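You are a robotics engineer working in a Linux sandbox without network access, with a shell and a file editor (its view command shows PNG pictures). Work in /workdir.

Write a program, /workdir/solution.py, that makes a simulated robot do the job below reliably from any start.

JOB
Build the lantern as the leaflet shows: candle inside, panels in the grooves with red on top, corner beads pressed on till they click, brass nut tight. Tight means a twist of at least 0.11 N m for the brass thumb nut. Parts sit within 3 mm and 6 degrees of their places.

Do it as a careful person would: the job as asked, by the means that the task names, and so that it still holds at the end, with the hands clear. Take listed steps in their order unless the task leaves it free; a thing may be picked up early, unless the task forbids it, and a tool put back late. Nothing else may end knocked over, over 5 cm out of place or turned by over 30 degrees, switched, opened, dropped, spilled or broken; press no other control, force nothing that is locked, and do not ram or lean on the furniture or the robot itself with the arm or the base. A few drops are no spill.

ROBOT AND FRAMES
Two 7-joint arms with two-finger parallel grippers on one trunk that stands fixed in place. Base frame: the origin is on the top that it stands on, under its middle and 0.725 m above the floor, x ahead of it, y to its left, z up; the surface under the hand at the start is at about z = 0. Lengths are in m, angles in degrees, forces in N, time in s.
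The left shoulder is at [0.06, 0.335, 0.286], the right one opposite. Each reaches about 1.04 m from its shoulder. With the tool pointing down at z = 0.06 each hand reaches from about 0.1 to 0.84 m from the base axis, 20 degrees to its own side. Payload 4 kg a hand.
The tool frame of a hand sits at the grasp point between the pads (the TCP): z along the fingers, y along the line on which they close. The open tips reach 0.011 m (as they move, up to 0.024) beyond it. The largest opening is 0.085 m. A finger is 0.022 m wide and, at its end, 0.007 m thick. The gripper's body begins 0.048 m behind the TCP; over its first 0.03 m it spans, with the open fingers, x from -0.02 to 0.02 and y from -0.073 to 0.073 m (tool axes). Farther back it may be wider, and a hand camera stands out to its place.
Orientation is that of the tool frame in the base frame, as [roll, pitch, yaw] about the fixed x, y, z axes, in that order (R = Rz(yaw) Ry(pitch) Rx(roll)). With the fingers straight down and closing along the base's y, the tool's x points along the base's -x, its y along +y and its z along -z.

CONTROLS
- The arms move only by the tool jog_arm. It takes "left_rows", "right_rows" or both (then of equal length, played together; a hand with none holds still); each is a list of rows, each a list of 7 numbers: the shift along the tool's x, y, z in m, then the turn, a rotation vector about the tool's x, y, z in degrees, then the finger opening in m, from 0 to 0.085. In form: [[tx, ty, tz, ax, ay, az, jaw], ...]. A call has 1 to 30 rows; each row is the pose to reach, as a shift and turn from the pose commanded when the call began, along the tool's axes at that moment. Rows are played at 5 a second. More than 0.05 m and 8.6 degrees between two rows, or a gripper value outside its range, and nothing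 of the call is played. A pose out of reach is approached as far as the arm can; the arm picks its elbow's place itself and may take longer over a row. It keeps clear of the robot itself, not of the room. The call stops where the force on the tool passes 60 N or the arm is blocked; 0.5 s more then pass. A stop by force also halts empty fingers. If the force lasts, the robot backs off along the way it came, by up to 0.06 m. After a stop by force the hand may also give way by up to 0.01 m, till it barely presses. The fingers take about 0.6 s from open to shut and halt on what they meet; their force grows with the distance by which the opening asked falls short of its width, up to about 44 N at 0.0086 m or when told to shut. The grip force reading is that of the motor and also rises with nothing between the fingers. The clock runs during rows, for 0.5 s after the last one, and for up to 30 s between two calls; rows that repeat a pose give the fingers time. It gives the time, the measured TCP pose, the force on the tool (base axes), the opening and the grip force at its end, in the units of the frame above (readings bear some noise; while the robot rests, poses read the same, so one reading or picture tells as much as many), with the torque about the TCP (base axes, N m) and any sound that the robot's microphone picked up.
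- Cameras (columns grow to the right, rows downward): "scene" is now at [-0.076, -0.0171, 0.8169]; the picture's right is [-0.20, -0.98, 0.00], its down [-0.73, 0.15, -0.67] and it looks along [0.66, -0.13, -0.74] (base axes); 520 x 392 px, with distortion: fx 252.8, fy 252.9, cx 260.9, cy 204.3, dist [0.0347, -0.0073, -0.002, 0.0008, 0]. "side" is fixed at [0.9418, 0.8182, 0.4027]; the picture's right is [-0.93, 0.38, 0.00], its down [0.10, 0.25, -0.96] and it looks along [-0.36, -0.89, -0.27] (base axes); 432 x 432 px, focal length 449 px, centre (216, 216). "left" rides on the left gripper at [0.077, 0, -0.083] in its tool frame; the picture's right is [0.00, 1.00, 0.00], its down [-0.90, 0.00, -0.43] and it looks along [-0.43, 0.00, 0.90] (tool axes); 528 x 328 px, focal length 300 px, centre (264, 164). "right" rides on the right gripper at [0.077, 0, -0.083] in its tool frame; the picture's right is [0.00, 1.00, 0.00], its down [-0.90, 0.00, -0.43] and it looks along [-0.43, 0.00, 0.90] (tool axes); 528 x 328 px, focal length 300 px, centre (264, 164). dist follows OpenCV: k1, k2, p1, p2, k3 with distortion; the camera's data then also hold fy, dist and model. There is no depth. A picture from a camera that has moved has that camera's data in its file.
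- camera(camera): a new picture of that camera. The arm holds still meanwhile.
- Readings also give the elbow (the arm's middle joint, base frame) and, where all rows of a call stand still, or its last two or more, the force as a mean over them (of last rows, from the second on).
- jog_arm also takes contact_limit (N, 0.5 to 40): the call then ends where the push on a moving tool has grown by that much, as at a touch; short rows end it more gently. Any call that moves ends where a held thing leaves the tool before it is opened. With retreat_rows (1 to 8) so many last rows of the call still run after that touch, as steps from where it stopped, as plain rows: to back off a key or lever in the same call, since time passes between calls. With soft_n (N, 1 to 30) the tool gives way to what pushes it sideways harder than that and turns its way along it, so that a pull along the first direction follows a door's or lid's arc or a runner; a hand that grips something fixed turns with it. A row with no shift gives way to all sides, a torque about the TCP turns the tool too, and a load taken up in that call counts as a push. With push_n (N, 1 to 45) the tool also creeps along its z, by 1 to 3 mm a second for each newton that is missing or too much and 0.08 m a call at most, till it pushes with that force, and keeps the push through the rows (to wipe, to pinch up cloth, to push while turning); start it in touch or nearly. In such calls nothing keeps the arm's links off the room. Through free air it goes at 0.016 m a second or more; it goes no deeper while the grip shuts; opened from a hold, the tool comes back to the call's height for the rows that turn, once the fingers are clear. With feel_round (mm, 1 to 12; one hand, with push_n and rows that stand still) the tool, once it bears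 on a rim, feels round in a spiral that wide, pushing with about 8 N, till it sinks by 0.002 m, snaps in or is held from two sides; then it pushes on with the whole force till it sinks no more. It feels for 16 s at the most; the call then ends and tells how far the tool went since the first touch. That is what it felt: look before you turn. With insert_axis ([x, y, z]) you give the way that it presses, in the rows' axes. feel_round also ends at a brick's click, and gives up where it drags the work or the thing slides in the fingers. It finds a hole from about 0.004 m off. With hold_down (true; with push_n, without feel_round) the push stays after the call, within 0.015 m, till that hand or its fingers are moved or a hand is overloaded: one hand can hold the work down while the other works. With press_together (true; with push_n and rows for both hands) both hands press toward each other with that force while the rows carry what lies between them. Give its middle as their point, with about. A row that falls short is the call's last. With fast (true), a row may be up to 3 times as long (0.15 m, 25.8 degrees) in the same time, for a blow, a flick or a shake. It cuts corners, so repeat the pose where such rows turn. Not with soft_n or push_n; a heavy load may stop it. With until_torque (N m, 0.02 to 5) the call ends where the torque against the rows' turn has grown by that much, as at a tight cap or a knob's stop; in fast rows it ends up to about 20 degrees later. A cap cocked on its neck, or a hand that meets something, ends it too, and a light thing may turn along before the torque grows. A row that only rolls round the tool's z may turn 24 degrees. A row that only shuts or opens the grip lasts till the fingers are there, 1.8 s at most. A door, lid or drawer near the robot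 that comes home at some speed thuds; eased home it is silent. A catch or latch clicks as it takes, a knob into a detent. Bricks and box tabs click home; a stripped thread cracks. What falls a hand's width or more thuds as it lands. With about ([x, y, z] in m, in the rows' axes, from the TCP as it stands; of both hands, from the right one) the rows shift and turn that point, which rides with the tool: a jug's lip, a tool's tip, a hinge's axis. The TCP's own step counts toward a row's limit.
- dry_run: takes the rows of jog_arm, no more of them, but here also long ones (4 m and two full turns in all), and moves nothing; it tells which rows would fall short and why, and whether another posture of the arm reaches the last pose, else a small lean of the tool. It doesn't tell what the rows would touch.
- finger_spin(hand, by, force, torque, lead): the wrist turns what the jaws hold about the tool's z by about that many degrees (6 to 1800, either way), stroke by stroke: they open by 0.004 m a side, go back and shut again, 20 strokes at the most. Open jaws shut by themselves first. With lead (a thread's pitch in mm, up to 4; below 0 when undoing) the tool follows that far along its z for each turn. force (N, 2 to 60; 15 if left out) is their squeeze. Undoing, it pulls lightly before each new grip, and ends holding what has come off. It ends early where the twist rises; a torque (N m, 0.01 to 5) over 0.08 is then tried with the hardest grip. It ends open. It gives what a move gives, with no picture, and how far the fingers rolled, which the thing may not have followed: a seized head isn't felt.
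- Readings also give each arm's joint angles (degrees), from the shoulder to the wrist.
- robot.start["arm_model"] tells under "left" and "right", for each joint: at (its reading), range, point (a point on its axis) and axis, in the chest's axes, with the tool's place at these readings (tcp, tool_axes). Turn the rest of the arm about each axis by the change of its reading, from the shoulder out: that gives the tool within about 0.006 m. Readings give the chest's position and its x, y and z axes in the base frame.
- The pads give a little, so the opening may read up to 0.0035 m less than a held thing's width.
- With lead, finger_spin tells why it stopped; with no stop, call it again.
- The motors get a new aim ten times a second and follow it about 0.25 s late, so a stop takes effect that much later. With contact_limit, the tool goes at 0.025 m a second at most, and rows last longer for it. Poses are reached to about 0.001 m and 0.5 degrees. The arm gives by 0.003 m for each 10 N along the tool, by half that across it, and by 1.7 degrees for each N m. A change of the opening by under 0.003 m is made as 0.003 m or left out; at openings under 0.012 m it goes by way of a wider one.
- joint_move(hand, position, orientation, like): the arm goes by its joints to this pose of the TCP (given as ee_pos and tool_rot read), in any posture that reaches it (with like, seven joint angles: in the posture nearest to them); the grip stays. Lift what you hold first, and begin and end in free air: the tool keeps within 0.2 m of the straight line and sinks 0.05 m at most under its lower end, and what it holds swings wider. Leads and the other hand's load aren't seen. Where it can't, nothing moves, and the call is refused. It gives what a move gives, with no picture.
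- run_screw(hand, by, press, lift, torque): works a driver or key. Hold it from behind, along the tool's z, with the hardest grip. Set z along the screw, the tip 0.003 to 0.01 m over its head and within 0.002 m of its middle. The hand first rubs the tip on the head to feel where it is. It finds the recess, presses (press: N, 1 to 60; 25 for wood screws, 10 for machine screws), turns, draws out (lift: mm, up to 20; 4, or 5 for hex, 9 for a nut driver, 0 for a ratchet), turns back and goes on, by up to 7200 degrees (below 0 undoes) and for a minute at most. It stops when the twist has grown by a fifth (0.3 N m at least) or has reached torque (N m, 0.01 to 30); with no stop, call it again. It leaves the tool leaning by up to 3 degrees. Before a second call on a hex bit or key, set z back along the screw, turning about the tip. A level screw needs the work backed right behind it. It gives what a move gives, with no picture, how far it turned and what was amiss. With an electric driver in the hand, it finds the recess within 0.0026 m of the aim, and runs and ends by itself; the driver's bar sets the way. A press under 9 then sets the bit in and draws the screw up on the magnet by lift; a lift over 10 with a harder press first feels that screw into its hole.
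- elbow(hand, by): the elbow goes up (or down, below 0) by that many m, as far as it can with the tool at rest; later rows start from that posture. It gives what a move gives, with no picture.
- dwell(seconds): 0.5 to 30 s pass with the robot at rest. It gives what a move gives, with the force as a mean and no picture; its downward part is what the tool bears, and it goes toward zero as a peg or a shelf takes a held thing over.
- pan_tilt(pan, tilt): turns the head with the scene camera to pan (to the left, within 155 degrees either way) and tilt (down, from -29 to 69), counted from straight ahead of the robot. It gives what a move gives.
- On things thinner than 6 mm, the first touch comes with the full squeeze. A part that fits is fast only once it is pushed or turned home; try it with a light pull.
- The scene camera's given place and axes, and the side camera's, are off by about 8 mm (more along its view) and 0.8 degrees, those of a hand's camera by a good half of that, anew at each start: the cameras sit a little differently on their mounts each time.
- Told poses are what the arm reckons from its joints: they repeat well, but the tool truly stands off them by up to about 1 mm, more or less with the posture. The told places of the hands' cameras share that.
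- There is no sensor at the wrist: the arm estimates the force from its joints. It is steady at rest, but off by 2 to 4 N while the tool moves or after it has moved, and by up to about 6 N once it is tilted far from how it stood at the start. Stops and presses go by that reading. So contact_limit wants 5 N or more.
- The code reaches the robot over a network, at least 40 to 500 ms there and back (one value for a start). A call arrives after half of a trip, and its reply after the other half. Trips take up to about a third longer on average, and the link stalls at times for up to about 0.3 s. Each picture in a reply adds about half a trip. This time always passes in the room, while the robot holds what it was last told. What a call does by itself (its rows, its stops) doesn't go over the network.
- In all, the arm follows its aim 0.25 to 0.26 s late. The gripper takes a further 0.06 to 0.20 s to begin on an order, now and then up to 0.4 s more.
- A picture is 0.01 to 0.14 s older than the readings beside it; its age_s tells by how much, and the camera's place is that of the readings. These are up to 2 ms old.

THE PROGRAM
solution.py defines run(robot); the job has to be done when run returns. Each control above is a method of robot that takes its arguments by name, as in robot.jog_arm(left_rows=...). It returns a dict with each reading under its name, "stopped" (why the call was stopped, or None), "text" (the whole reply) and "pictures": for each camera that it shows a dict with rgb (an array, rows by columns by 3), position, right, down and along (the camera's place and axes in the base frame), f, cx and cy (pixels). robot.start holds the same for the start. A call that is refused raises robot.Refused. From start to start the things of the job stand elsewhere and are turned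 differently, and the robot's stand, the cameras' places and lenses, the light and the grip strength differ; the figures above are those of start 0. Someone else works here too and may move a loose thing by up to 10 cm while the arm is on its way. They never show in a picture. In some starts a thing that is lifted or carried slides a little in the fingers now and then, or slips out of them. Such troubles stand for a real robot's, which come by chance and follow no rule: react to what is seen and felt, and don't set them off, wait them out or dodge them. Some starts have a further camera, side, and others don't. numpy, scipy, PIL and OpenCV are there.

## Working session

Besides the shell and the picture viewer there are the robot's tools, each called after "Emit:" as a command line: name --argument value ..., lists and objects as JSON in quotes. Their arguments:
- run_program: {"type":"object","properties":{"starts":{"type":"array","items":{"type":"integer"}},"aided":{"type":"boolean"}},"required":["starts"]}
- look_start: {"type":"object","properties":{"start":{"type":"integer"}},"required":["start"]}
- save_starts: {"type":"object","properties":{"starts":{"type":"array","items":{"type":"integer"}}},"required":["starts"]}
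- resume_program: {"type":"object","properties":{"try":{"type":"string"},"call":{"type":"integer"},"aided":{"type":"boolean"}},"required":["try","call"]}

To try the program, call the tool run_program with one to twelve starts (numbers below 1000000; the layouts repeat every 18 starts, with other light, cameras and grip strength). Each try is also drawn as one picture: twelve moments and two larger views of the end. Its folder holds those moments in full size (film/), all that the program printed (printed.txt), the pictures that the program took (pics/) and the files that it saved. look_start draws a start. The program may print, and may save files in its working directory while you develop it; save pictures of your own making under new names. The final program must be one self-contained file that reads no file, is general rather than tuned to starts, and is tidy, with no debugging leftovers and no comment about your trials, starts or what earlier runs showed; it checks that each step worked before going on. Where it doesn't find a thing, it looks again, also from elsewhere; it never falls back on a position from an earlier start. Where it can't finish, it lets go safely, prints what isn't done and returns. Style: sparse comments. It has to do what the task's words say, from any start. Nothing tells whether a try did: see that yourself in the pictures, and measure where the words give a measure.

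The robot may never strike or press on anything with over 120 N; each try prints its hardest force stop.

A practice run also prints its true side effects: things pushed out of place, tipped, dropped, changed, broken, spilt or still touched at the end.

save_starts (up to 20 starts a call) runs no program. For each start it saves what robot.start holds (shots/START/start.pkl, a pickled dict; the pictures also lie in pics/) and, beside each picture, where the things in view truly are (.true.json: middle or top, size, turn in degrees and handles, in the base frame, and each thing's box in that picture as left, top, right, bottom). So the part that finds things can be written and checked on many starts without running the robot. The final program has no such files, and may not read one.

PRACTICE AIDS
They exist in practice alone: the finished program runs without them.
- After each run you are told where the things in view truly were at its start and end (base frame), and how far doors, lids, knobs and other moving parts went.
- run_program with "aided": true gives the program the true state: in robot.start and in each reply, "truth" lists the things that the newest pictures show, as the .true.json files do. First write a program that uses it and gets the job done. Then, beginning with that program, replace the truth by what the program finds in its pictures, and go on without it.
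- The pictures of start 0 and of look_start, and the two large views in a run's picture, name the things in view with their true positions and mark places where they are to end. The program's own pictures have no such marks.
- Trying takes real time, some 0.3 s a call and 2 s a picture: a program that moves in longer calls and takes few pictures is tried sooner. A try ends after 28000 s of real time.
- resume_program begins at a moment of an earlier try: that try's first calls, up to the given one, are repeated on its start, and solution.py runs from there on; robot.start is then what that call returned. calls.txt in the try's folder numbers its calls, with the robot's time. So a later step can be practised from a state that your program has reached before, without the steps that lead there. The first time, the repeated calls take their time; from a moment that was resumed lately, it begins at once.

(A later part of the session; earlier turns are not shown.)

```bash
cd /workdir; ls; wc -l src/*.py; ls dev; ls runs | tail -20; cat dev/build.sh; cat dev/main.py
```

```text
__pycache__
dev
pics
runs
shots
solution.py
src
start0
v
   87 src/10_geom.py
   70 src/20_shape.py
   95 src/25_models.py
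  154 src/30_view.py
  221 src/35_find.py
  164 src/40_hand.py
  204 src/50_plan.py
  632 src/60_job.py
 1627 total
a1.py
base0.py
build.sh
c1.py
c2.py
cal1.py
cal2.py
camvar.py
camvar2.py
colours.pkl
dbg.py
dropx.py
f1.py
g1.py
h1.py
lst.py
m1.py
m2.py
m3.py
m4.py
m_j.py
main.py
mkx.sh
mont.py
mount0.pkl
mounts.pkl
mv.py
p1.py
p2.py
p3.py
p4.py
resume.py
rmain.py
scenes.pkl
scenes.py
src_016
src_021
src_024
sub.py
sumr.sh
t1.py
te.py
tools.py
truth.py
v
vw.py
x1.py
x2.py
xland.py
021_start54
021_start55
021_start56
021_start57
021_start58
021_start60
021_start61
021_start62
021_start64
022_start54
023_start57
024_start79
024_start83
024_start84
024_start85
024_start86
024_start88
026_start85
027_start79
027_start85
#!/bin/bash
# build.sh main.py [nodebug]
cd /workdir; cat src/[1-8]*.py $1 > solution.py; [ -z "$2" ] && cat dev/dbg.py >> solution.py; python3 -m py_compile solution.py


def run(robot):
    job = Job(robot)
    try:
        job.build()
    except (Trouble, Stuck) as trouble:
        print(trouble)
    job.finish()
```

```bash
cd /workdir; cat src/60_job.py
```

```text
# ---------------------------------------------------------------- the job

KIT = {FRAME: 1, ROOF: 1, PANEL: 4, POST: 4, CANDLE: 1, BEAD: 4, NUT: 1}
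TWIST, PITCH = 0.2, 1 * MM


class Step:
    """A part's place, seen from the base; with `aside`, a place on the mat for that very thing."""

    def __init__(self, kind, place, aside=None):
        self.kind, self.place, self.aside, self.tries = kind, place, aside, 0


def leaflet():
    at = lambda kind, x, y, z, yaw=0: Step(kind, flat(np.array([x, y, z]) * MM, yaw))
    return [at(CANDLE, 0, 0, 0), *(at(POST, *c, 0) for c in CORNERS),
            *(at(PANEL, *side) for side in ((0, -52, 0), (52, 0, 0, 90), (-52, 0, 0, 90), (0, 52, 0))),
            at(FRAME, 0, 0, 110), *(at(BEAD, *c, 120) for c in CORNERS), at(ROOF, 0, 0, 120), at(NUT, 0, 0, 160)]


def height_of(thing):
    z = apply(thing.T, thing.kind.shape.points)[:, 2]
    return z.min(), z.max()


def misfit(thing, goal):
    """How far a part is off its place where it is held, as a shift and an angle."""
    kind, off = thing.kind, inv(goal) @ thing.T
    yaw = abs(wrap(yaw_of(off), 360 / kind.sides)) if kind.sides else 0
    return apply(off, Z * kind.hold) - Z * kind.hold, max(tilt_of(off), yaw)


def in_place(thing, goal):
    off, angle = misfit(thing, goal)
    return np.hypot(*off[:2]) < 2.8 * MM and abs(off[2]) < 3.5 * MM and angle < 5


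def on_its_way(thing, goal):
    """Whether a part is partly in its place already."""
    off, angle = misfit(thing, goal)
    return np.hypot(*off[:2]) < 2.5 * MM and off[2] < thing.kind.stroke and angle < 15


def likeliest(centre, missed, kind):
    """The spot most likely over the hole, given where the part came to rest before and how far up."""
    span = np.arange(-24, 25) * min(kind.play / 2, 0.2 * MM)
    grid = centre + np.stack(np.meshgrid(span, span, 0), -1).reshape(-1, 3)
    odds = (1 + ((grid - centre) ** 2).sum(1) / (1.4 * MM) ** 2) ** -2
    if missed:
        apart = grid[:, None, :2] - np.array(missed)[:, :2]
        odds *= (1 - 0.7 * np.exp(-0.5 * (apart ** 2).sum(2) / kind.play ** 2)).prod(1)
        if kind is POST:
            # The peg is chamfered, so it sinks the deeper the nearer it is to the hole.
            level = np.array(missed)[:, 2] - np.minimum(np.abs(apart).max(2), 2.1 * MM)
            odds *= ((1 + ((level - level.mean(1, keepdims=True)) / (1.2 * MM)) ** 2) ** -2).prod(1)
    return grid[odds.argmax()]


class Job:
    def __init__(self, robot):
        self.robot = robot
        self.hands = [Hand(robot, "left"), Hand(robot, "right")]
        self.active, self.base, self.mat = self.hands[0], None, None
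        self.fixed, self.loose, self.placed = [], [], []
        self.todo, self.troubled = leaflet(), False

    def others(self, *without):
        return [thing for thing in self.fixed + self.placed + self.loose if thing not in without]

    def room(self, *without):
        return Room(self.mat, self.others(*without))

    def route(self, thing, goal, hands):
        slots = [rack.T for rack in self.fixed if rack.kind is RACKS[PANEL]
                 and all(other is thing or np.hypot(*(other.middle - rack.middle)[:2]) > 0.03 for other in self.loose)]
        return route(self.room(thing), hands, thing, goal, slots)

    # ------------------------------------------------------------ moving about

    def overhead(self, hand, target):
        """Goes to a high pose by a high path."""
        up = hand.within_reach(shift(z=max(0.33 - hand.aim[2, 3], 0)) @ hand.aim, hand.aim[:3, 3], 0.014)
        hand.swing(up, hand.within_reach(target, target[:3, 3], 0.014), jaw=0.085)

    def park(self, hand):
        hand.unwind()
        self.overhead(hand, down((0.5, 0.5 * hand.sign, 0.33), 180))

    def use(self, hand):
        if self.active is not hand:
            self.park(self.active)
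        self.active = hand
        hand.unwind()

    def travel(self, hand, target, jaw=None):
        """Up, across at the least height that clears everything, and down."""
        self.use(hand)
        room = self.room(hand.load)
        parts = [(gripper(round(max(hand.opening, jaw or 0) / MM)), np.eye(4))]
        if hand.load:
            parts += [(hand.load.kind.shape, shift(z=slid) @ hand.held) for slid in (0, hand.load.kind.slack)]
        foot = max((apply(T, shape.points) for shape, T in parts), key=lambda points: points[:, 2].max())
        foot = Z * foot[:, 2].max()
        bottom = lambda T: min(apply(T @ P, shape.points)[:, 2].min() for shape, P in parts)
        reachable = lambda T: hand.within_reach(T, apply(T, foot))
        far = np.hypot(*(target - hand.aim)[:2, 3]) > 0.06
        most_lean = 10 if abs(hand.heading(target) - hand.heading(hand.aim)) > 20 else 25 if far else 180
        for height in np.arange(0.085 if far else 0.025, 0.26, 0.012):
            first, last = (shift(z=max(height - bottom(T), 0)) @ T for T in (hand.aim, target))
            level = [down(T[:3, 3], yaw_of(T @ FLIP)) for T in (first, last) if tilt_of(T @ FLIP) > most_lean]
            across = list(map(reachable, hand.track(first, *level, last, step=0.02)))
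            if all(bottom(T) > 0.02 and room.clearance(shape, T @ P) > 0.012 for T in across for shape, P in parts):
                break
        hand.swing(*map(reachable, hand.track(hand.aim, first, *level, last, target, step=0.04)[1:] or [target]), jaw=jaw)

    # ------------------------------------------------------------ looking

    def survey(self, hand, stations):
        self.use(hand)
        views = []
        for x, y, lean in stations:
            self.overhead(hand, down((x, y, 0.31), 180, lean))
            views.append(hand.look())
        return views

    def sweep_table(self, hand, row):
        x, lean = ((0.56, 20), (0.46, 14), (0.6, 30))[row % 3]
        ys = (0.46, 0.26, 0.06) if hand.sign > 0 else (-0.42, -0.2, 0.02)
        return self.survey(hand, [(x, y + 0.07 * hand.sign * (row % 2), lean) for y in ys])

    def look_over(self, spot):
        x, y = np.clip(spot[0], 0.52, 0.6), spot[1]
        return self.survey(self.active, [(x, y - 0.09, 20), (x - 0.12, y, 25), (x, y + 0.09, 20)])

    def viewpoint(self, hand, room, target, yaw, lean=0.0, distance=0.16):
        """The nearest free pose from which the hand's camera sees the target, or None."""
        T = down((0, 0, 0), yaw, lean)
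        eye, ray = apply(T, MOUNT[:3, 3]), (T @ MOUNT)[:3, :3] @ unit(np.array([0, -0.05, 1]))
        for d in np.arange(distance, 0.37, 0.02):
            P = hand.within_reach(pose(target - eye - ray * d) @ T, target, 0.024)
            if np.isfinite(room.cost(hand, P, 0.085, 0.085, 0, 0.016)) and P[2, 3] > 0.085:
                return P
        return None

    def calibrate(self, hand, views):
        """Finds the base, then fits it and the camera's mount to views from all round."""
        hand.mat = mat_colour(views)
        guess = self.base
        for row in range(1, 4):
            if guess is None:
                found = [thing for view in views for thing in find([view], BASE, ((0.3, 0.8), (-0.4, 0.4)), [], [MAT_TOP])
                         if thing.score > 0.6 and thing.fit.count > 80]
                if found:
                    T = max(found, key=lambda thing: thing.score).T
                    guess = flat((*T[:2, 3], BASE_TOP), wrap(yaw_of(T), 90))
                else:
                    views = self.sweep_table(hand, row)
        if guess is None:
            raise Trouble("the base was not found")
        room, ahead = Room(guess, [Thing(BASE, guess)]), hand.bearing(guess) + 180
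        for yaw, lean, distance in ((0, 0, 0.25), (60, 18, 0.27), (120, -10, 0.22), (60, -12, 0.3),
                                    (-60, 18, 0.23), (-120, 0, 0.27), (-60, -15, 0.23)):
            T = self.viewpoint(hand, room, guess[:3, 3], ahead + yaw * hand.sign, lean, distance)
            if T is not None:
                hand.swing(hand.within_reach(shift(z=max(0.16 - T[2, 3], 0)) @ T, T[:3, 3], 0.014))
                views.append(hand.look())
        hand.align(views)

        def scene(x):
            hand.mount = MOUNT @ nudge(x[:6])
            return [(view, BASE.shape, pose(x[6:9]) @ guess @ turn(Z, np.degrees(x[9])), ()) for view in views]

        fit = Fit(scene, [0.005] * 3 + [0.015] * 3 + [0.008, 0.008, 0.0004, 0.04], (16, 12, 8, 5, 3, 2, 2))
        if fit.quality < 0.55:
            raise Trouble(f"the {hand.side} camera could not be checked against the base")
        hand.base = scene(fit.x)[0][2]
        note('cal', hand.side, fit.quality, len(views), hand.base[:3, 3] * 1e3, yaw_of(hand.base), fit.x[:6] * 1e3, hand.offset * 1e3, hand.lever * 1e3)

    def area(self, centre, half):
        """Spans in x and y round a centre, cut off at the table's far edge."""
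        return np.minimum(np.c_[centre - half, centre + half], [[self.mat[0, 3] + 0.198], [np.inf]])

    def take_stock(self, views, least):
        """Adds the parts that are not yet known; tells whether all are."""
        missing = lambda kind: KIT[kind] - sum(thing.kind is kind for thing in self.others())
        for margin, kind in itertools.product((0.015, 0.13), KIT):
            area = self.area(self.mat[:2, 3], MAT_HALF + margin)
            if self.troubled and missing(kind):
                thing = find_fallen(views, kind, area, self.others())
                note("fallen", kind.name, thing.score, thing.middle * 1e3, tilt_of(thing.T))
                self.loose += [thing] * bool(thing.score > least - 0.05 and self.apart(thing))
            levels = [MAT_TOP + 2 * MM * (kind is POST)] if kind in RACKS else [0, MAT_TOP]
            doubt = 0.12 * (kind is POST and not self.troubled)
            self.loose += find(views, kind, area, self.others(), levels, missing(kind), least - doubt)
        return not any(map(missing, KIT))

    def apart(self, thing):
        return all(np.linalg.norm(thing.middle - other.middle) > 0.012 for other in self.loose + self.placed)

    def search_table(self, views=(), first_row=0):
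        views = list(views)
        for row in range(first_row, 4):
            if views and self.take_stock(views, 0.6 - 0.05 * row):
                return
            views = views[-6:] + [view for hand in sorted(self.hands, key=lambda hand: hand is not self.active)
                                  for view in self.sweep_table(hand, row)]
        self.take_stock(views, 0.45)

    def prepare(self):
        left, right = self.hands
        views = []
        for hand in (right, left):
            views += self.sweep_table(hand, 0)
            self.calibrate(hand, views[-3:])
            self.base = flat((*hand.base[:2, 3], BASE_TOP), yaw_of(hand.base))
        self.base = flat((*(left.base + right.base)[:2, 3] / 2, BASE_TOP), (yaw_of(left.base) + yaw_of(right.base)) / 2)
        for hand in self.hands:
            hand.bias = (hand.base - self.base)[:3, 3]
            hand.at, hand.aim = pose(-hand.bias) @ hand.at, pose(-hand.bias) @ hand.aim
        self.mat, self.fixed = self.base, [Thing(BASE, self.base)]
        self.search_table(views, 1)
        self.fixed += [Thing(RACKS[thing.kind], flat((*thing.T[:2, 3], MAT_TOP), yaw_of(self.base)))
                       for thing in self.loose if thing.kind in RACKS]

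    def look_round(self, hand, thing, yaw):
        """Views of a thing from different sides."""
        room, others = self.room(), bodies(self.others(thing))
        count, distance = (3, 0.2) if thing.fallen else (2, 0.16)
        target = thing.middle if thing.fallen else apply(thing.T, Z * (thing.kind.middle + thing.kind.hold) / 2)
        crown, options = apply(thing.T, thing.kind.shape.cloud), {}
        crown = crown[crown[:, 2] > crown[:, 2].max() - (0.04 if thing.fallen else 5 * MM)]
        for offset in (45, -45, 20, -20, 75, -75, 105, -105, 135, -135, 180):
            if len(options) < count and all(abs(wrap(offset - taken)) >= 55 for taken in options):
                T = self.viewpoint(hand, room, target, yaw + offset, distance=distance)
                if T is not None and hidden(apply(T, MOUNT[:3, 3]), crown, others).mean() < (0.6 if thing.fallen else 0.3):
                    options[offset] = T
        if not options:
            raise Trouble(f"there is no clear view of the {thing.kind.name}")
        views = []
        for T in sorted(options.values(), key=lambda T: abs(hand.heading(T) - hand.heading(hand.aim))):
            self.travel(hand, T, 0.085)
            views.append(hand.look())
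        return views

    def measure(self, thing, views, anew):
        """The thing as these views show it, near where it is thought to be."""
        kind, others = thing.kind, bodies(self.others(thing))
        fits = [refine(views, kind, thing.T, others, reaches) for reaches in ((6, 4, 3, 2, 2), (3, 2, 2))]
        doubtful = max(fit.score for fit in fits) < 0.55
        if anew or doubtful:
            level = height_of(thing)[0]
            levels = [0, MAT_TOP] + [level] * int(level > MAT_TOP + MM)
            fits.append(match(views, kind, thing.middle, 0.012, levels, others))
        if thing.fallen and anew:
            fits.append(find_fallen(views, kind, self.area(thing.middle[:2], 0.12), self.others(thing)))
        best = max(fits, key=lambda fit: fit.score)
        if not kind.sides and tilt_of(best.T) < 14:
            upright = refine(views, kind, pose(best.middle - Z * kind.middle), others, spread=(0.004, 1e-4))
            on_edge = len(set(self.room().floor(apply(best.T, kind.shape.points)))) > 1
            if upright.score > best.score - (0.03 if on_edge else 0.12):
                best = upright
        note("seen", kind.name, round(best.score, 2), best.middle * 1e3, tilt_of(best.T), [round(h.mean(), 2) for h in best.fit.hits if len(h)])
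        return best

    def follow_base(self, views):
        """Takes the plans along if the base has moved."""
        base = self.fixed[0]
        seen = refine(views, BASE, self.base, bodies(self.others(base)), (6, 4, 3, 2, 2))
        if seen.score < 0.55:
            seen = match(views, BASE, self.base[:3, 3], 0.11, [MAT_TOP], bodies(self.loose))
        now = flat((*seen.T[:2, 3], BASE_TOP), yaw_of(self.base) + wrap(yaw_of(seen.T) - yaw_of(self.base), 90))
        note("base", seen.score, seen.fit.count, (now - self.base)[:2, 3] * 1e3, yaw_of(now) - yaw_of(self.base))
        if seen.score > 0.5 and (gap(now, self.base) > 1.5 * MM or angle_between(now, self.base) > 1.5):
            for thing in (base, *self.placed):
                thing.T = now @ inv(self.base) @ thing.T
            self.base = now

    def review(self, step):
        """After a trouble: checks the lantern so far, and finds what was lost."""
        lost = [thing for thing in self.loose if thing.lost_at is not None]
        views = self.look_over(self.base[:3, 3])
        for thing in lost:
            if np.hypot(*(thing.lost_at - self.base[:3, 3])[:2]) > 0.1:
                views += self.look_over(thing.lost_at)
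        self.loose = [thing for thing in self.loose if thing not in lost]
< truncated lines 288-339 >
...thing.T = [change @ T for T in way], seen.T
        if hand.move(pose(thing.way_out(first) * 3 * MM) @ first, step=0.004, contact_limit=7):
            raise Trouble(f"the fingers met something at the {kind.name}")
        hand.go(first)
        hand.settle(first, Z * tip(kind.width))
        if rest:
            hand.go(*rest, step=0.004, contact_limit=10)
        off = inv(hand.at) @ hand.aim
        hand.move(jaw=0)
        if abs(hand.opening - kind.width) > 2 * MM:
            raise Trouble(f"the {kind.name} is not gripped right")
        hand.load, hand.held = thing, shift(off[0, 3], 0, off[2, 3]) @ turn(Y, rotvec(off)[1]) @ inv(move.grasp)
        return True

    def drag(self, thing):
        """Presses lightly on a lying panel and pulls it towards the mat's edge, where a finger gets under it."""
        hand, poses = plan_drag(self.room(thing), self.hands, thing)
        if len(poses) < 2:
            raise Trouble("no grasp reaches the panel")
        self.travel(hand, shift(z=0.012 + height_of(thing)[1] - thing.middle[2]) @ poses[0], 0)
        rise = shift(z=self.lower(hand, poses[0], 1.5 * MM, 0.005) - 2 * MM)
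        hand.move(*(rise @ T for T in poses), step=0.005, contact_limit=16)
        thing.T = shift(*(hand.at - poses[0])[:2, 3]) @ thing.T
        hand.go(shift(z=0.03) @ hand.aim, step=0.01)

    def lower(self, hand, target, step=MM, over=1.5 * MM):
        """Feels its way down to the target; returns how far above it the hand ends."""
        hand.move(shift(z=-over) @ target, step=step, contact_limit=6.5)
        return hand.at[2, 3] - target[2, 3]

    def slot_panel(self, hand, goal):
        """Stands the panel on the posts' tops to level it in the fingers. Then one bottom corner goes into its
        groove and guides the other into the opposite one. Tells whether the panel went in."""
        perch = goal @ shift(0, 6.2 * MM, PANEL.stroke) @ inv(hand.held)
        hand.go(hand.within_reach(shift(z=(hand.aim - perch)[2, 3]) @ perch, apply(goal, Z * PANEL.stroke)))
        left = self.lower(hand, perch, 1.5 * MM, 0.008)
        note("perch", left * 1e3)
        if left < -6 * MM:
            return False
        hand.held = hand.held @ shift(z=-left)
        tool = lambda x, z, roll: (goal @ shift(0.0465 + x * MM, 0, PANEL.stroke + z * MM) @ turn(Y, roll)
                                   @ shift(-0.0465) @ inv(hand.held))
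        hand.go(shift(z=0.005) @ hand.aim, tool(-1.7, 4, 4))
        hand.settle(tool(-1.7, 4, 4), hand.held[:3, 3])
        way = (-1.7, -3.3, 4), (1.1, -3.3, 4), (1.1, -3.5, 2.7), (1.1, -4, 1.5), (1.1, -5, 0.7), (1.1, -6, 0), (0, -10, 0)
        if not hand.move(*(tool(*corner) for corner in way), step=MM, contact_limit=6.5):
            hand.move(tool(0, -104, 0), step=0.004, contact_limit=8)
        left = hand.at[2, 3] - tool(0, -110, 0)[2, 3]
        if left < 0.008:
            left = self.lower(hand, tool(0, -110, 0))
        note("left", "panel", left * 1e3)
        return left < PANEL.rest

    def feel_for_hole(self, hand, goal, missed):
        """Lowers the load lightly at one likely spot after another; tells whether it went in."""
        kind = hand.load.kind
        self.measure_load(hand)
        for _ in range(6 if missed else 2):
            target = pose(likeliest(hand.knack * (kind is POST), missed, kind)) @ goal @ inv(hand.held)
            above = shift(z=kind.stroke + 3 * MM) @ target
            if hand.move(above, step=0.004, contact_limit=6.5):
                return False
            hand.settle(above, hand.held[:3, 3], min(1.2 * kind.play, 0.65 * MM))
            left = self.lower(hand, target, over=0.005)
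            if left < -0.004:
                raise Trouble(f"nothing bears the {kind.name} at its place")
            spot = (apply(hand.at, hand.held[:3, 3]) - goal[:3, 3]) * (1, 1, 0)
            note("left", kind.name, spot[:2] * 1e3, left * 1e3)
            if left < kind.rest:
                hand.knack += 0.6 * (spot - hand.knack) * (kind is POST)
                return True
            missed.append(spot + Z * left)
            hand.go(shift(z=max(kind.stroke + 3 * MM - left, 2.5 * MM)) @ hand.aim, step=0.004)
        return False

    def insert(self, hand, goal):
        kind, missed = hand.load.kind, []
        self.travel(hand, shift(z=kind.stroke + 0.011 + kind.slack) @ goal @ inv(hand.held))
        for _ in range(9 if kind is POST else 3):
            if self.slot_panel(hand, goal) if kind is PANEL else self.feel_for_hole(hand, goal, missed):
                return
            hand.go(shift(z=max(goal[2, 3] + kind.stroke - (hand.aim @ hand.held)[2, 3], 0) + 0.01) @ hand.aim, step=0.01)
        raise Trouble(f"the {kind.name} does not go into its place")

    def press(self, hand, bead, goal, yaw):
        """Presses on a bead with the shut fingertips till it clicks, making up for the arm's sideways give."""
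        top = goal[:3, 3] + Z * 0.02
        target = hand.within_reach(down(top + Z * tip(0), yaw), top)
        self.travel(hand, shift(z=0.012) @ target, 0)
        hand.settle(shift(z=0.012) @ target, Z * tip(0))
        hand.clicks = 0
        left = self.lower(hand, target, 1.5 * MM)
        for _ in range(12):
            if hand.clicks or hand.force[2] > 34 or not -0.003 < left < 0.008:
                break
            drift = (apply(hand.at, Z * tip(0)) - top) * (1, 1, 0)
            hand.move(pose(-drift - 2 * MM * Z) @ hand.aim, step=2.5 * MM)
            left = hand.at[2, 3] - target[2, 3]
        note("pressed", hand.clicks, left * 1e3, hand.force)
        hand.go(shift(z=0.015) @ target, step=0.005)
        bead.fast, bead.presses = hand.clicks > 0, bead.presses + 1

    def tighten(self, hand, goal):
        """Spins the nut down, going back onto its axis between the calls; tells whether it is tight."""
        seat = goal[:3, 3] + Z * hand.held[2, 3]
        hand.load, left = None, hand.at[2, 3] - seat[2]
        for _ in range(7):
            stopped = hand.order("finger_spin", hand=hand.side, by=720, force=15, torque=TWIST, lead=PITCH / MM)
            hand.aim, left = hand.at.copy(), max(left - PITCH * hand.reply["fingers rolled"] / 360, 0)
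            centred = down(seat + Z * left, yaw_of(hand.at @ FLIP) + 40 * bool(stopped))
            hand.go(centred, jaw=NUT.width + 0.014)
            hand.settle(centred, np.zeros(3))
            if stopped and self.try_twist(hand) > TWIST - 0.03:
                return True
        return False

    def try_twist(self, hand):
        """Turns the nut on with a firm grip; returns the twist that it held against."""
        idle, opening = hand.twist, hand.jaw
        hand.move(jaw=0, rest=2)
        for _ in range(10):
            hand.move(hand.aim @ turn(Z, 2), rest=2)
            if hand.twist - idle > TWIST:
                break
        firm = hand.twist
        hand.move(jaw=opening, rest=2)
        note("twist", idle, firm, hand.twist)
        return firm - max(idle, hand.twist)

    def set_down(self, hand, place):
        kind = hand.load.kind
        self.travel(hand, shift(z=0.022 + kind.slack) @ place @ inv(hand.held))
        if kind is PANEL:
            return self.rack_panel(hand, place @ inv(hand.held))
        self.measure_load(hand)
        above = shift(z=0.015) @ place @ inv(hand.held)
        if not hand.move(above, step=0.004, contact_limit=6.5):
            hand.settle(above, hand.held[:3, 3])
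            self.lower(hand, place @ inv(hand.held), 2 * MM, 0.5 * MM)

    def rack_panel(self, hand, target):
        """Feels to either side for the slot, till the panel sinks deeper than the rack's top lets it."""
        top, height = None, 0.05
        for aside in (0, 1, -1, 2, -2, 3, -3, 0.5, -0.5, 1.5, -1.5):
            above = shift(z=height) @ target @ shift(y=aside * MM)
            hand.go(shift(z=above[2, 3] - hand.aim[2, 3]) @ hand.aim, above, step=0.005)
            hand.settle(above, hand.held[:3, 3], 0.4 * MM)
            left = self.lower(hand, target @ shift(y=aside * MM), 2 * MM, 0.008)
            note("left", "rack", aside, left * 1e3)
            if left < (top or 0.024) - 0.012:
                return
            top, height = left, left + 0.004

    def release(self, hand, thing, opening):
        hand.load, thing.T = None, hand.at @ hand.held
        hand.move(jaw=opening, rest=1)
        T = self.clear_of(thing, hand.aim, opening)
        hand.go(hand.within_reach(T, apply(T, Z * tip(opening))), step=0.015)

    def carry(self, thing, move, fit):
        """Takes the gripped thing to the move's end, fits it there if asked, and lets go."""
        kind, hand = thing.kind, move.hand
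        note("move", kind.name, hand.side, move.final, fit, round(move.cost, 1))
        if fit and kind is NUT and on_its_way(thing, move.goal):
            self.lower(hand, move.goal @ inv(hand.held))
        else:
            hand.refuge = move.goal if thing.fallen and kind is PANEL and not fit else thing.T
            hand.go(pose(thing.way_out(hand.aim) * 0.028) @ hand.aim, step=0.01)
            (self.insert if fit else self.set_down)(hand, move.goal)
        if fit and kind is NUT:
            thing.fast = self.tighten(hand, move.goal)
        self.release(hand, thing, move.opening)
        if fit:
            thing.T = move.goal
        if fit and kind is BEAD:
            thing.presses = 0
            self.press(hand, thing, move.goal, yaw_of(hand.aim @ FLIP))

    def recover(self):
        """Gets the hand empty and clear; a load goes back to where it was taken."""
        hand = self.active
        try:
            if hand.load:
                hand.move(shift(z=hand.load.kind.stroke + 0.011) @ hand.aim, step=0.01)
                self.set_down(hand, hand.refuge)
        except Trouble:
            if hand.load:
                self.lower(hand, shift(z=-hand.aim[2, 3]) @ hand.aim, 0.004)
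        if hand.load:
            self.release(hand, hand.load, hand.load.kind.width + 0.012)
        else:
            hand.move(jaw=min(hand.opening + 0.012, 0.085), rest=1)
            hand.move(shift(z=0.05) @ hand.aim, step=0.015)

    # ------------------------------------------------------------ the steps

    def nearest(self, kind, goal):
        if not any(thing.kind is kind for thing in self.loose):
            self.search_table()
        things = [thing for thing in self.loose if thing.kind is kind]
        if not things:
            raise Stuck(f"no {kind.name} was found")
        return min(things, key=lambda thing: (thing.blocked, gap(thing.T, goal)))

    def advance(self, thing, goal, fit):
        """Looks at a part and tells whether it is in its place; if not, moves it on."""
        kind, hand, yaw = thing.kind, self.active, yaw_of(self.active.aim @ FLIP)
        arrived = in_place if fit else lambda thing, goal: gap(thing.T, goal) < 0.015 and tilt_of(thing.T) < 10
        there = arrived(thing, goal)
        first = None if there else self.route(thing, goal, self.hands)
        if first:
            hand, yaw = first.hand, yaw_of(first.start @ first.grasp @ FLIP)
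        views = self.look_round(hand, thing, yaw)
        seen = self.measure(thing, views, anew=not there)
        if seen.score < 0.45:
            thing.lost_at = thing.middle
            raise Trouble(f"the {kind.name} is not where it was")
        thing.T = seen.T
        clicked = kind is BEAD and thing.fast and gap(thing.T, goal) < 5 * MM
        if clicked or arrived(thing, goal) and (thing.fast or not fit or kind not in (BEAD, NUT)):
            note("placed", kind.name, (seen.T - goal)[:3, 3] * 1e3, misfit(thing, goal)[0] * 1e3, misfit(thing, goal)[1])
            return True
        if there and fit and not arrived(thing, goal):
            raise Trouble(f"the {kind.name} does not sit right")
        if thing.fast:
            raise Stuck(f"the {kind.name} is fast but not in its place")
        if fit and kind is BEAD and on_its_way(thing, goal) and thing.presses < 3:
            self.press(hand, thing, goal, yaw)
            return False
        move = self.route(thing, goal, [hand]) or self.route(thing, goal, self.hands)
        thing.blocked = move is None
        if thing.blocked and kind is PANEL and thing.fallen:
            self.drag(thing)
            thing.blocked = False
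            return False
        if thing.blocked:
            raise Trouble(f"no grasp reaches the {kind.name}")
        try:
            if move.hand is hand and self.grip(thing, move, views):
                self.carry(thing, move, fit and move.final)
        except Trouble:
            hand.shunned += [move.start @ move.grasp, move.goal @ move.grasp] * (thing.lost_at is None)
            raise
        return False

    def work(self, steps):
        """Does the steps in their order; each is done once its part is seen in its place."""
        while steps:
            step = steps[0]
            step.tries += 1
            if step.tries > 16:
                raise Stuck(f"the {step.kind.name} could not be put in its place")
            try:
                goal = self.base @ step.place
                if self.troubled:
                    self.recover()
                    self.review(step)
                    self.troubled = False
                elif step.aside:
                    if step.aside not in self.loose or self.advance(step.aside, goal, fit=False):
                        steps.pop(0)
                elif self.advance(thing := self.nearest(step.kind, goal), goal, fit=True):
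                    thing.T = goal
                    self.loose.remove(thing)
                    self.placed.append(thing)
                    steps.pop(0)
            except Trouble as trouble:
                print(f"{trouble}; looking again")
                self.troubled = True

    def make_room(self):
        """Moves small parts away from where the lantern would later be in the hand's way."""
        lantern = [Thing(step.kind, self.base @ step.place) for step in self.todo if step.kind in (POST, PANEL, FRAME)]
        for thing in [thing for thing in self.loose if thing.kind in (BEAD, ROOF, NUT)]:
            later = Room(self.mat, self.others(thing) + lantern)
            now, then = (plan(room, self.hands, thing.kind, thing.T, thing.T, SLANTED) for room in (self.room(thing), later))
            if now and (then is None or then.cost > now.cost + 2.5):
                for spot in later.free_spots(thing.middle, thing.kind.radius)[:1]:
                    self.work([Step(thing.kind, inv(self.base) @ resting(thing.kind, spot), aside=thing)])

    def build(self):
        self.prepare()
        self.make_room()
        self.work(self.todo)

    def finish(self):
        try:
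            if self.active.load:
                self.recover()
            self.park(self.active)
        except Trouble as trouble:
            print(trouble)
        if self.todo:
            print("not done:", ", ".join(step.kind.name for step in self.todo))
```

```bash
cd /workdir; sed -n 280,345p src/60_job.py
```

```text
    def review(self, step):
        """After a trouble: checks the lantern so far, and finds what was lost."""
        lost = [thing for thing in self.loose if thing.lost_at is not None]
        views = self.look_over(self.base[:3, 3])
        for thing in lost:
            if np.hypot(*(thing.lost_at - self.base[:3, 3])[:2]) > 0.1:
                views += self.look_over(thing.lost_at)
        self.loose = [thing for thing in self.loose if thing not in lost]
        self.follow_base(views)
        for thing in [thing for thing in self.placed[::-1] if thing.kind in RACKS and self.todo[0].kind in (*RACKS, FRAME)]:
            seen = refine(views, thing.kind, thing.T, bodies(self.others(thing)), (3, 2, 2))
            note("check", thing.kind.name, seen.score, seen.fit.count)
            if seen.fit.count > 30 and seen.score < 0.3:
                self.placed.remove(thing)
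                self.loose.append(thing)
                self.todo.insert(0, Step(thing.kind, inv(self.base) @ thing.T))
        if any(thing.kind is step.kind for thing in lost):
            landed = refine(views, step.kind, self.base @ step.place, bodies(self.others()))
            note("landed", landed.score)
            self.loose += [landed] * bool(landed.score > 0.6 and self.apart(landed))
        self.search_table(views)

    def measure_load(self, hand):
        """Sees how the thing now sits in the fingers."""
        kind, view = hand.load.kind, hand.look()
        pivot, sag = shift(z=tip(kind.width) - 0.012), inv(hand.at)[:3, :3] @ -Z
        others = bodies(self.others(hand.load))

        def held(x, slid):
            return (pose(sag * (slid[0] + x[0]) + np.cross(Y, sag) * slid[1])
                    @ pivot @ nudge(x[1:]) @ inv(pivot) @ hand.held)

        spread = [3 * MM, 0.7 * MM, 0.15 * MM, 0.2 * MM, 0.002, 0.03 if kind.sides else 0.01, 0.002]
        asides = (0, -3 * MM, 3 * MM, -6 * MM, 6 * MM) if hand.load.fallen else (0,)
        fits = {slid: Fit(lambda x: [(view, kind.shape, view.tool @ held(x, slid), others)], spread, (6, 4, 3, 2))
                for slid in itertools.product(np.arange(-3 * MM, kind.slack + MM, 3 * MM), asides)}
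        slid = max(fits, key=lambda slid: fits[slid].quality - min(4 * np.hypot(*slid), 0.05))
        note("load", kind.name, *slid, fits[slid].x * 1e3, [round(f.quality, 2) for k, f in fits.items() if k[1] == slid[1]], fits[slid].count)
        if fits[slid].quality > 0.4:
            hand.held = held(fits[slid].x, slid)

    # ------------------------------------------------------------ handling

    def clear_of(self, thing, T, opening):
        """The tool pose drawn back till the fingertips are clear of the thing."""
        way = thing.way_out(T)
        top = (apply(thing.T, thing.kind.shape.points) @ way).max()
        tips = (apply(T, gripper(round(opening / MM)).solids[0]) @ way).min()
        return pose(way * (top + 0.012 - tips)) @ T

    def grip(self, thing, move, views):
        """Closes the fingers on the thing after a last look; tells whether it was still there."""
        kind, hand, way = thing.kind, move.hand, [*move.scoop, move.start @ move.grasp]
        self.travel(hand, hand.within_reach(self.clear_of(thing, way[0], move.opening), thing.middle), move.opening)
        seen = self.measure(thing, views + [hand.look()], anew=False)
        last = seen.fit.hits[-1]
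        if last.sum() < 0.3 * len(last) - 2 or np.linalg.norm(seen.middle - thing.middle) > 2.5 * MM:
            return False
        change = seen.T @ inv(thing.T) if kind.sides else pose(seen.middle - thing.middle)
        (first, *rest), thing.T = [change @ T for T in way], seen.T
        if hand.move(pose(thing.way_out(first) * 3 * MM) @ first, step=0.004, contact_limit=7):
            raise Trouble(f"the fingers met something at the {kind.name}")
        hand.go(first)
        hand.settle(first, Z * tip(kind.width))
        if rest:
            hand.go(*rest, step=0.004, contact_limit=10)
```

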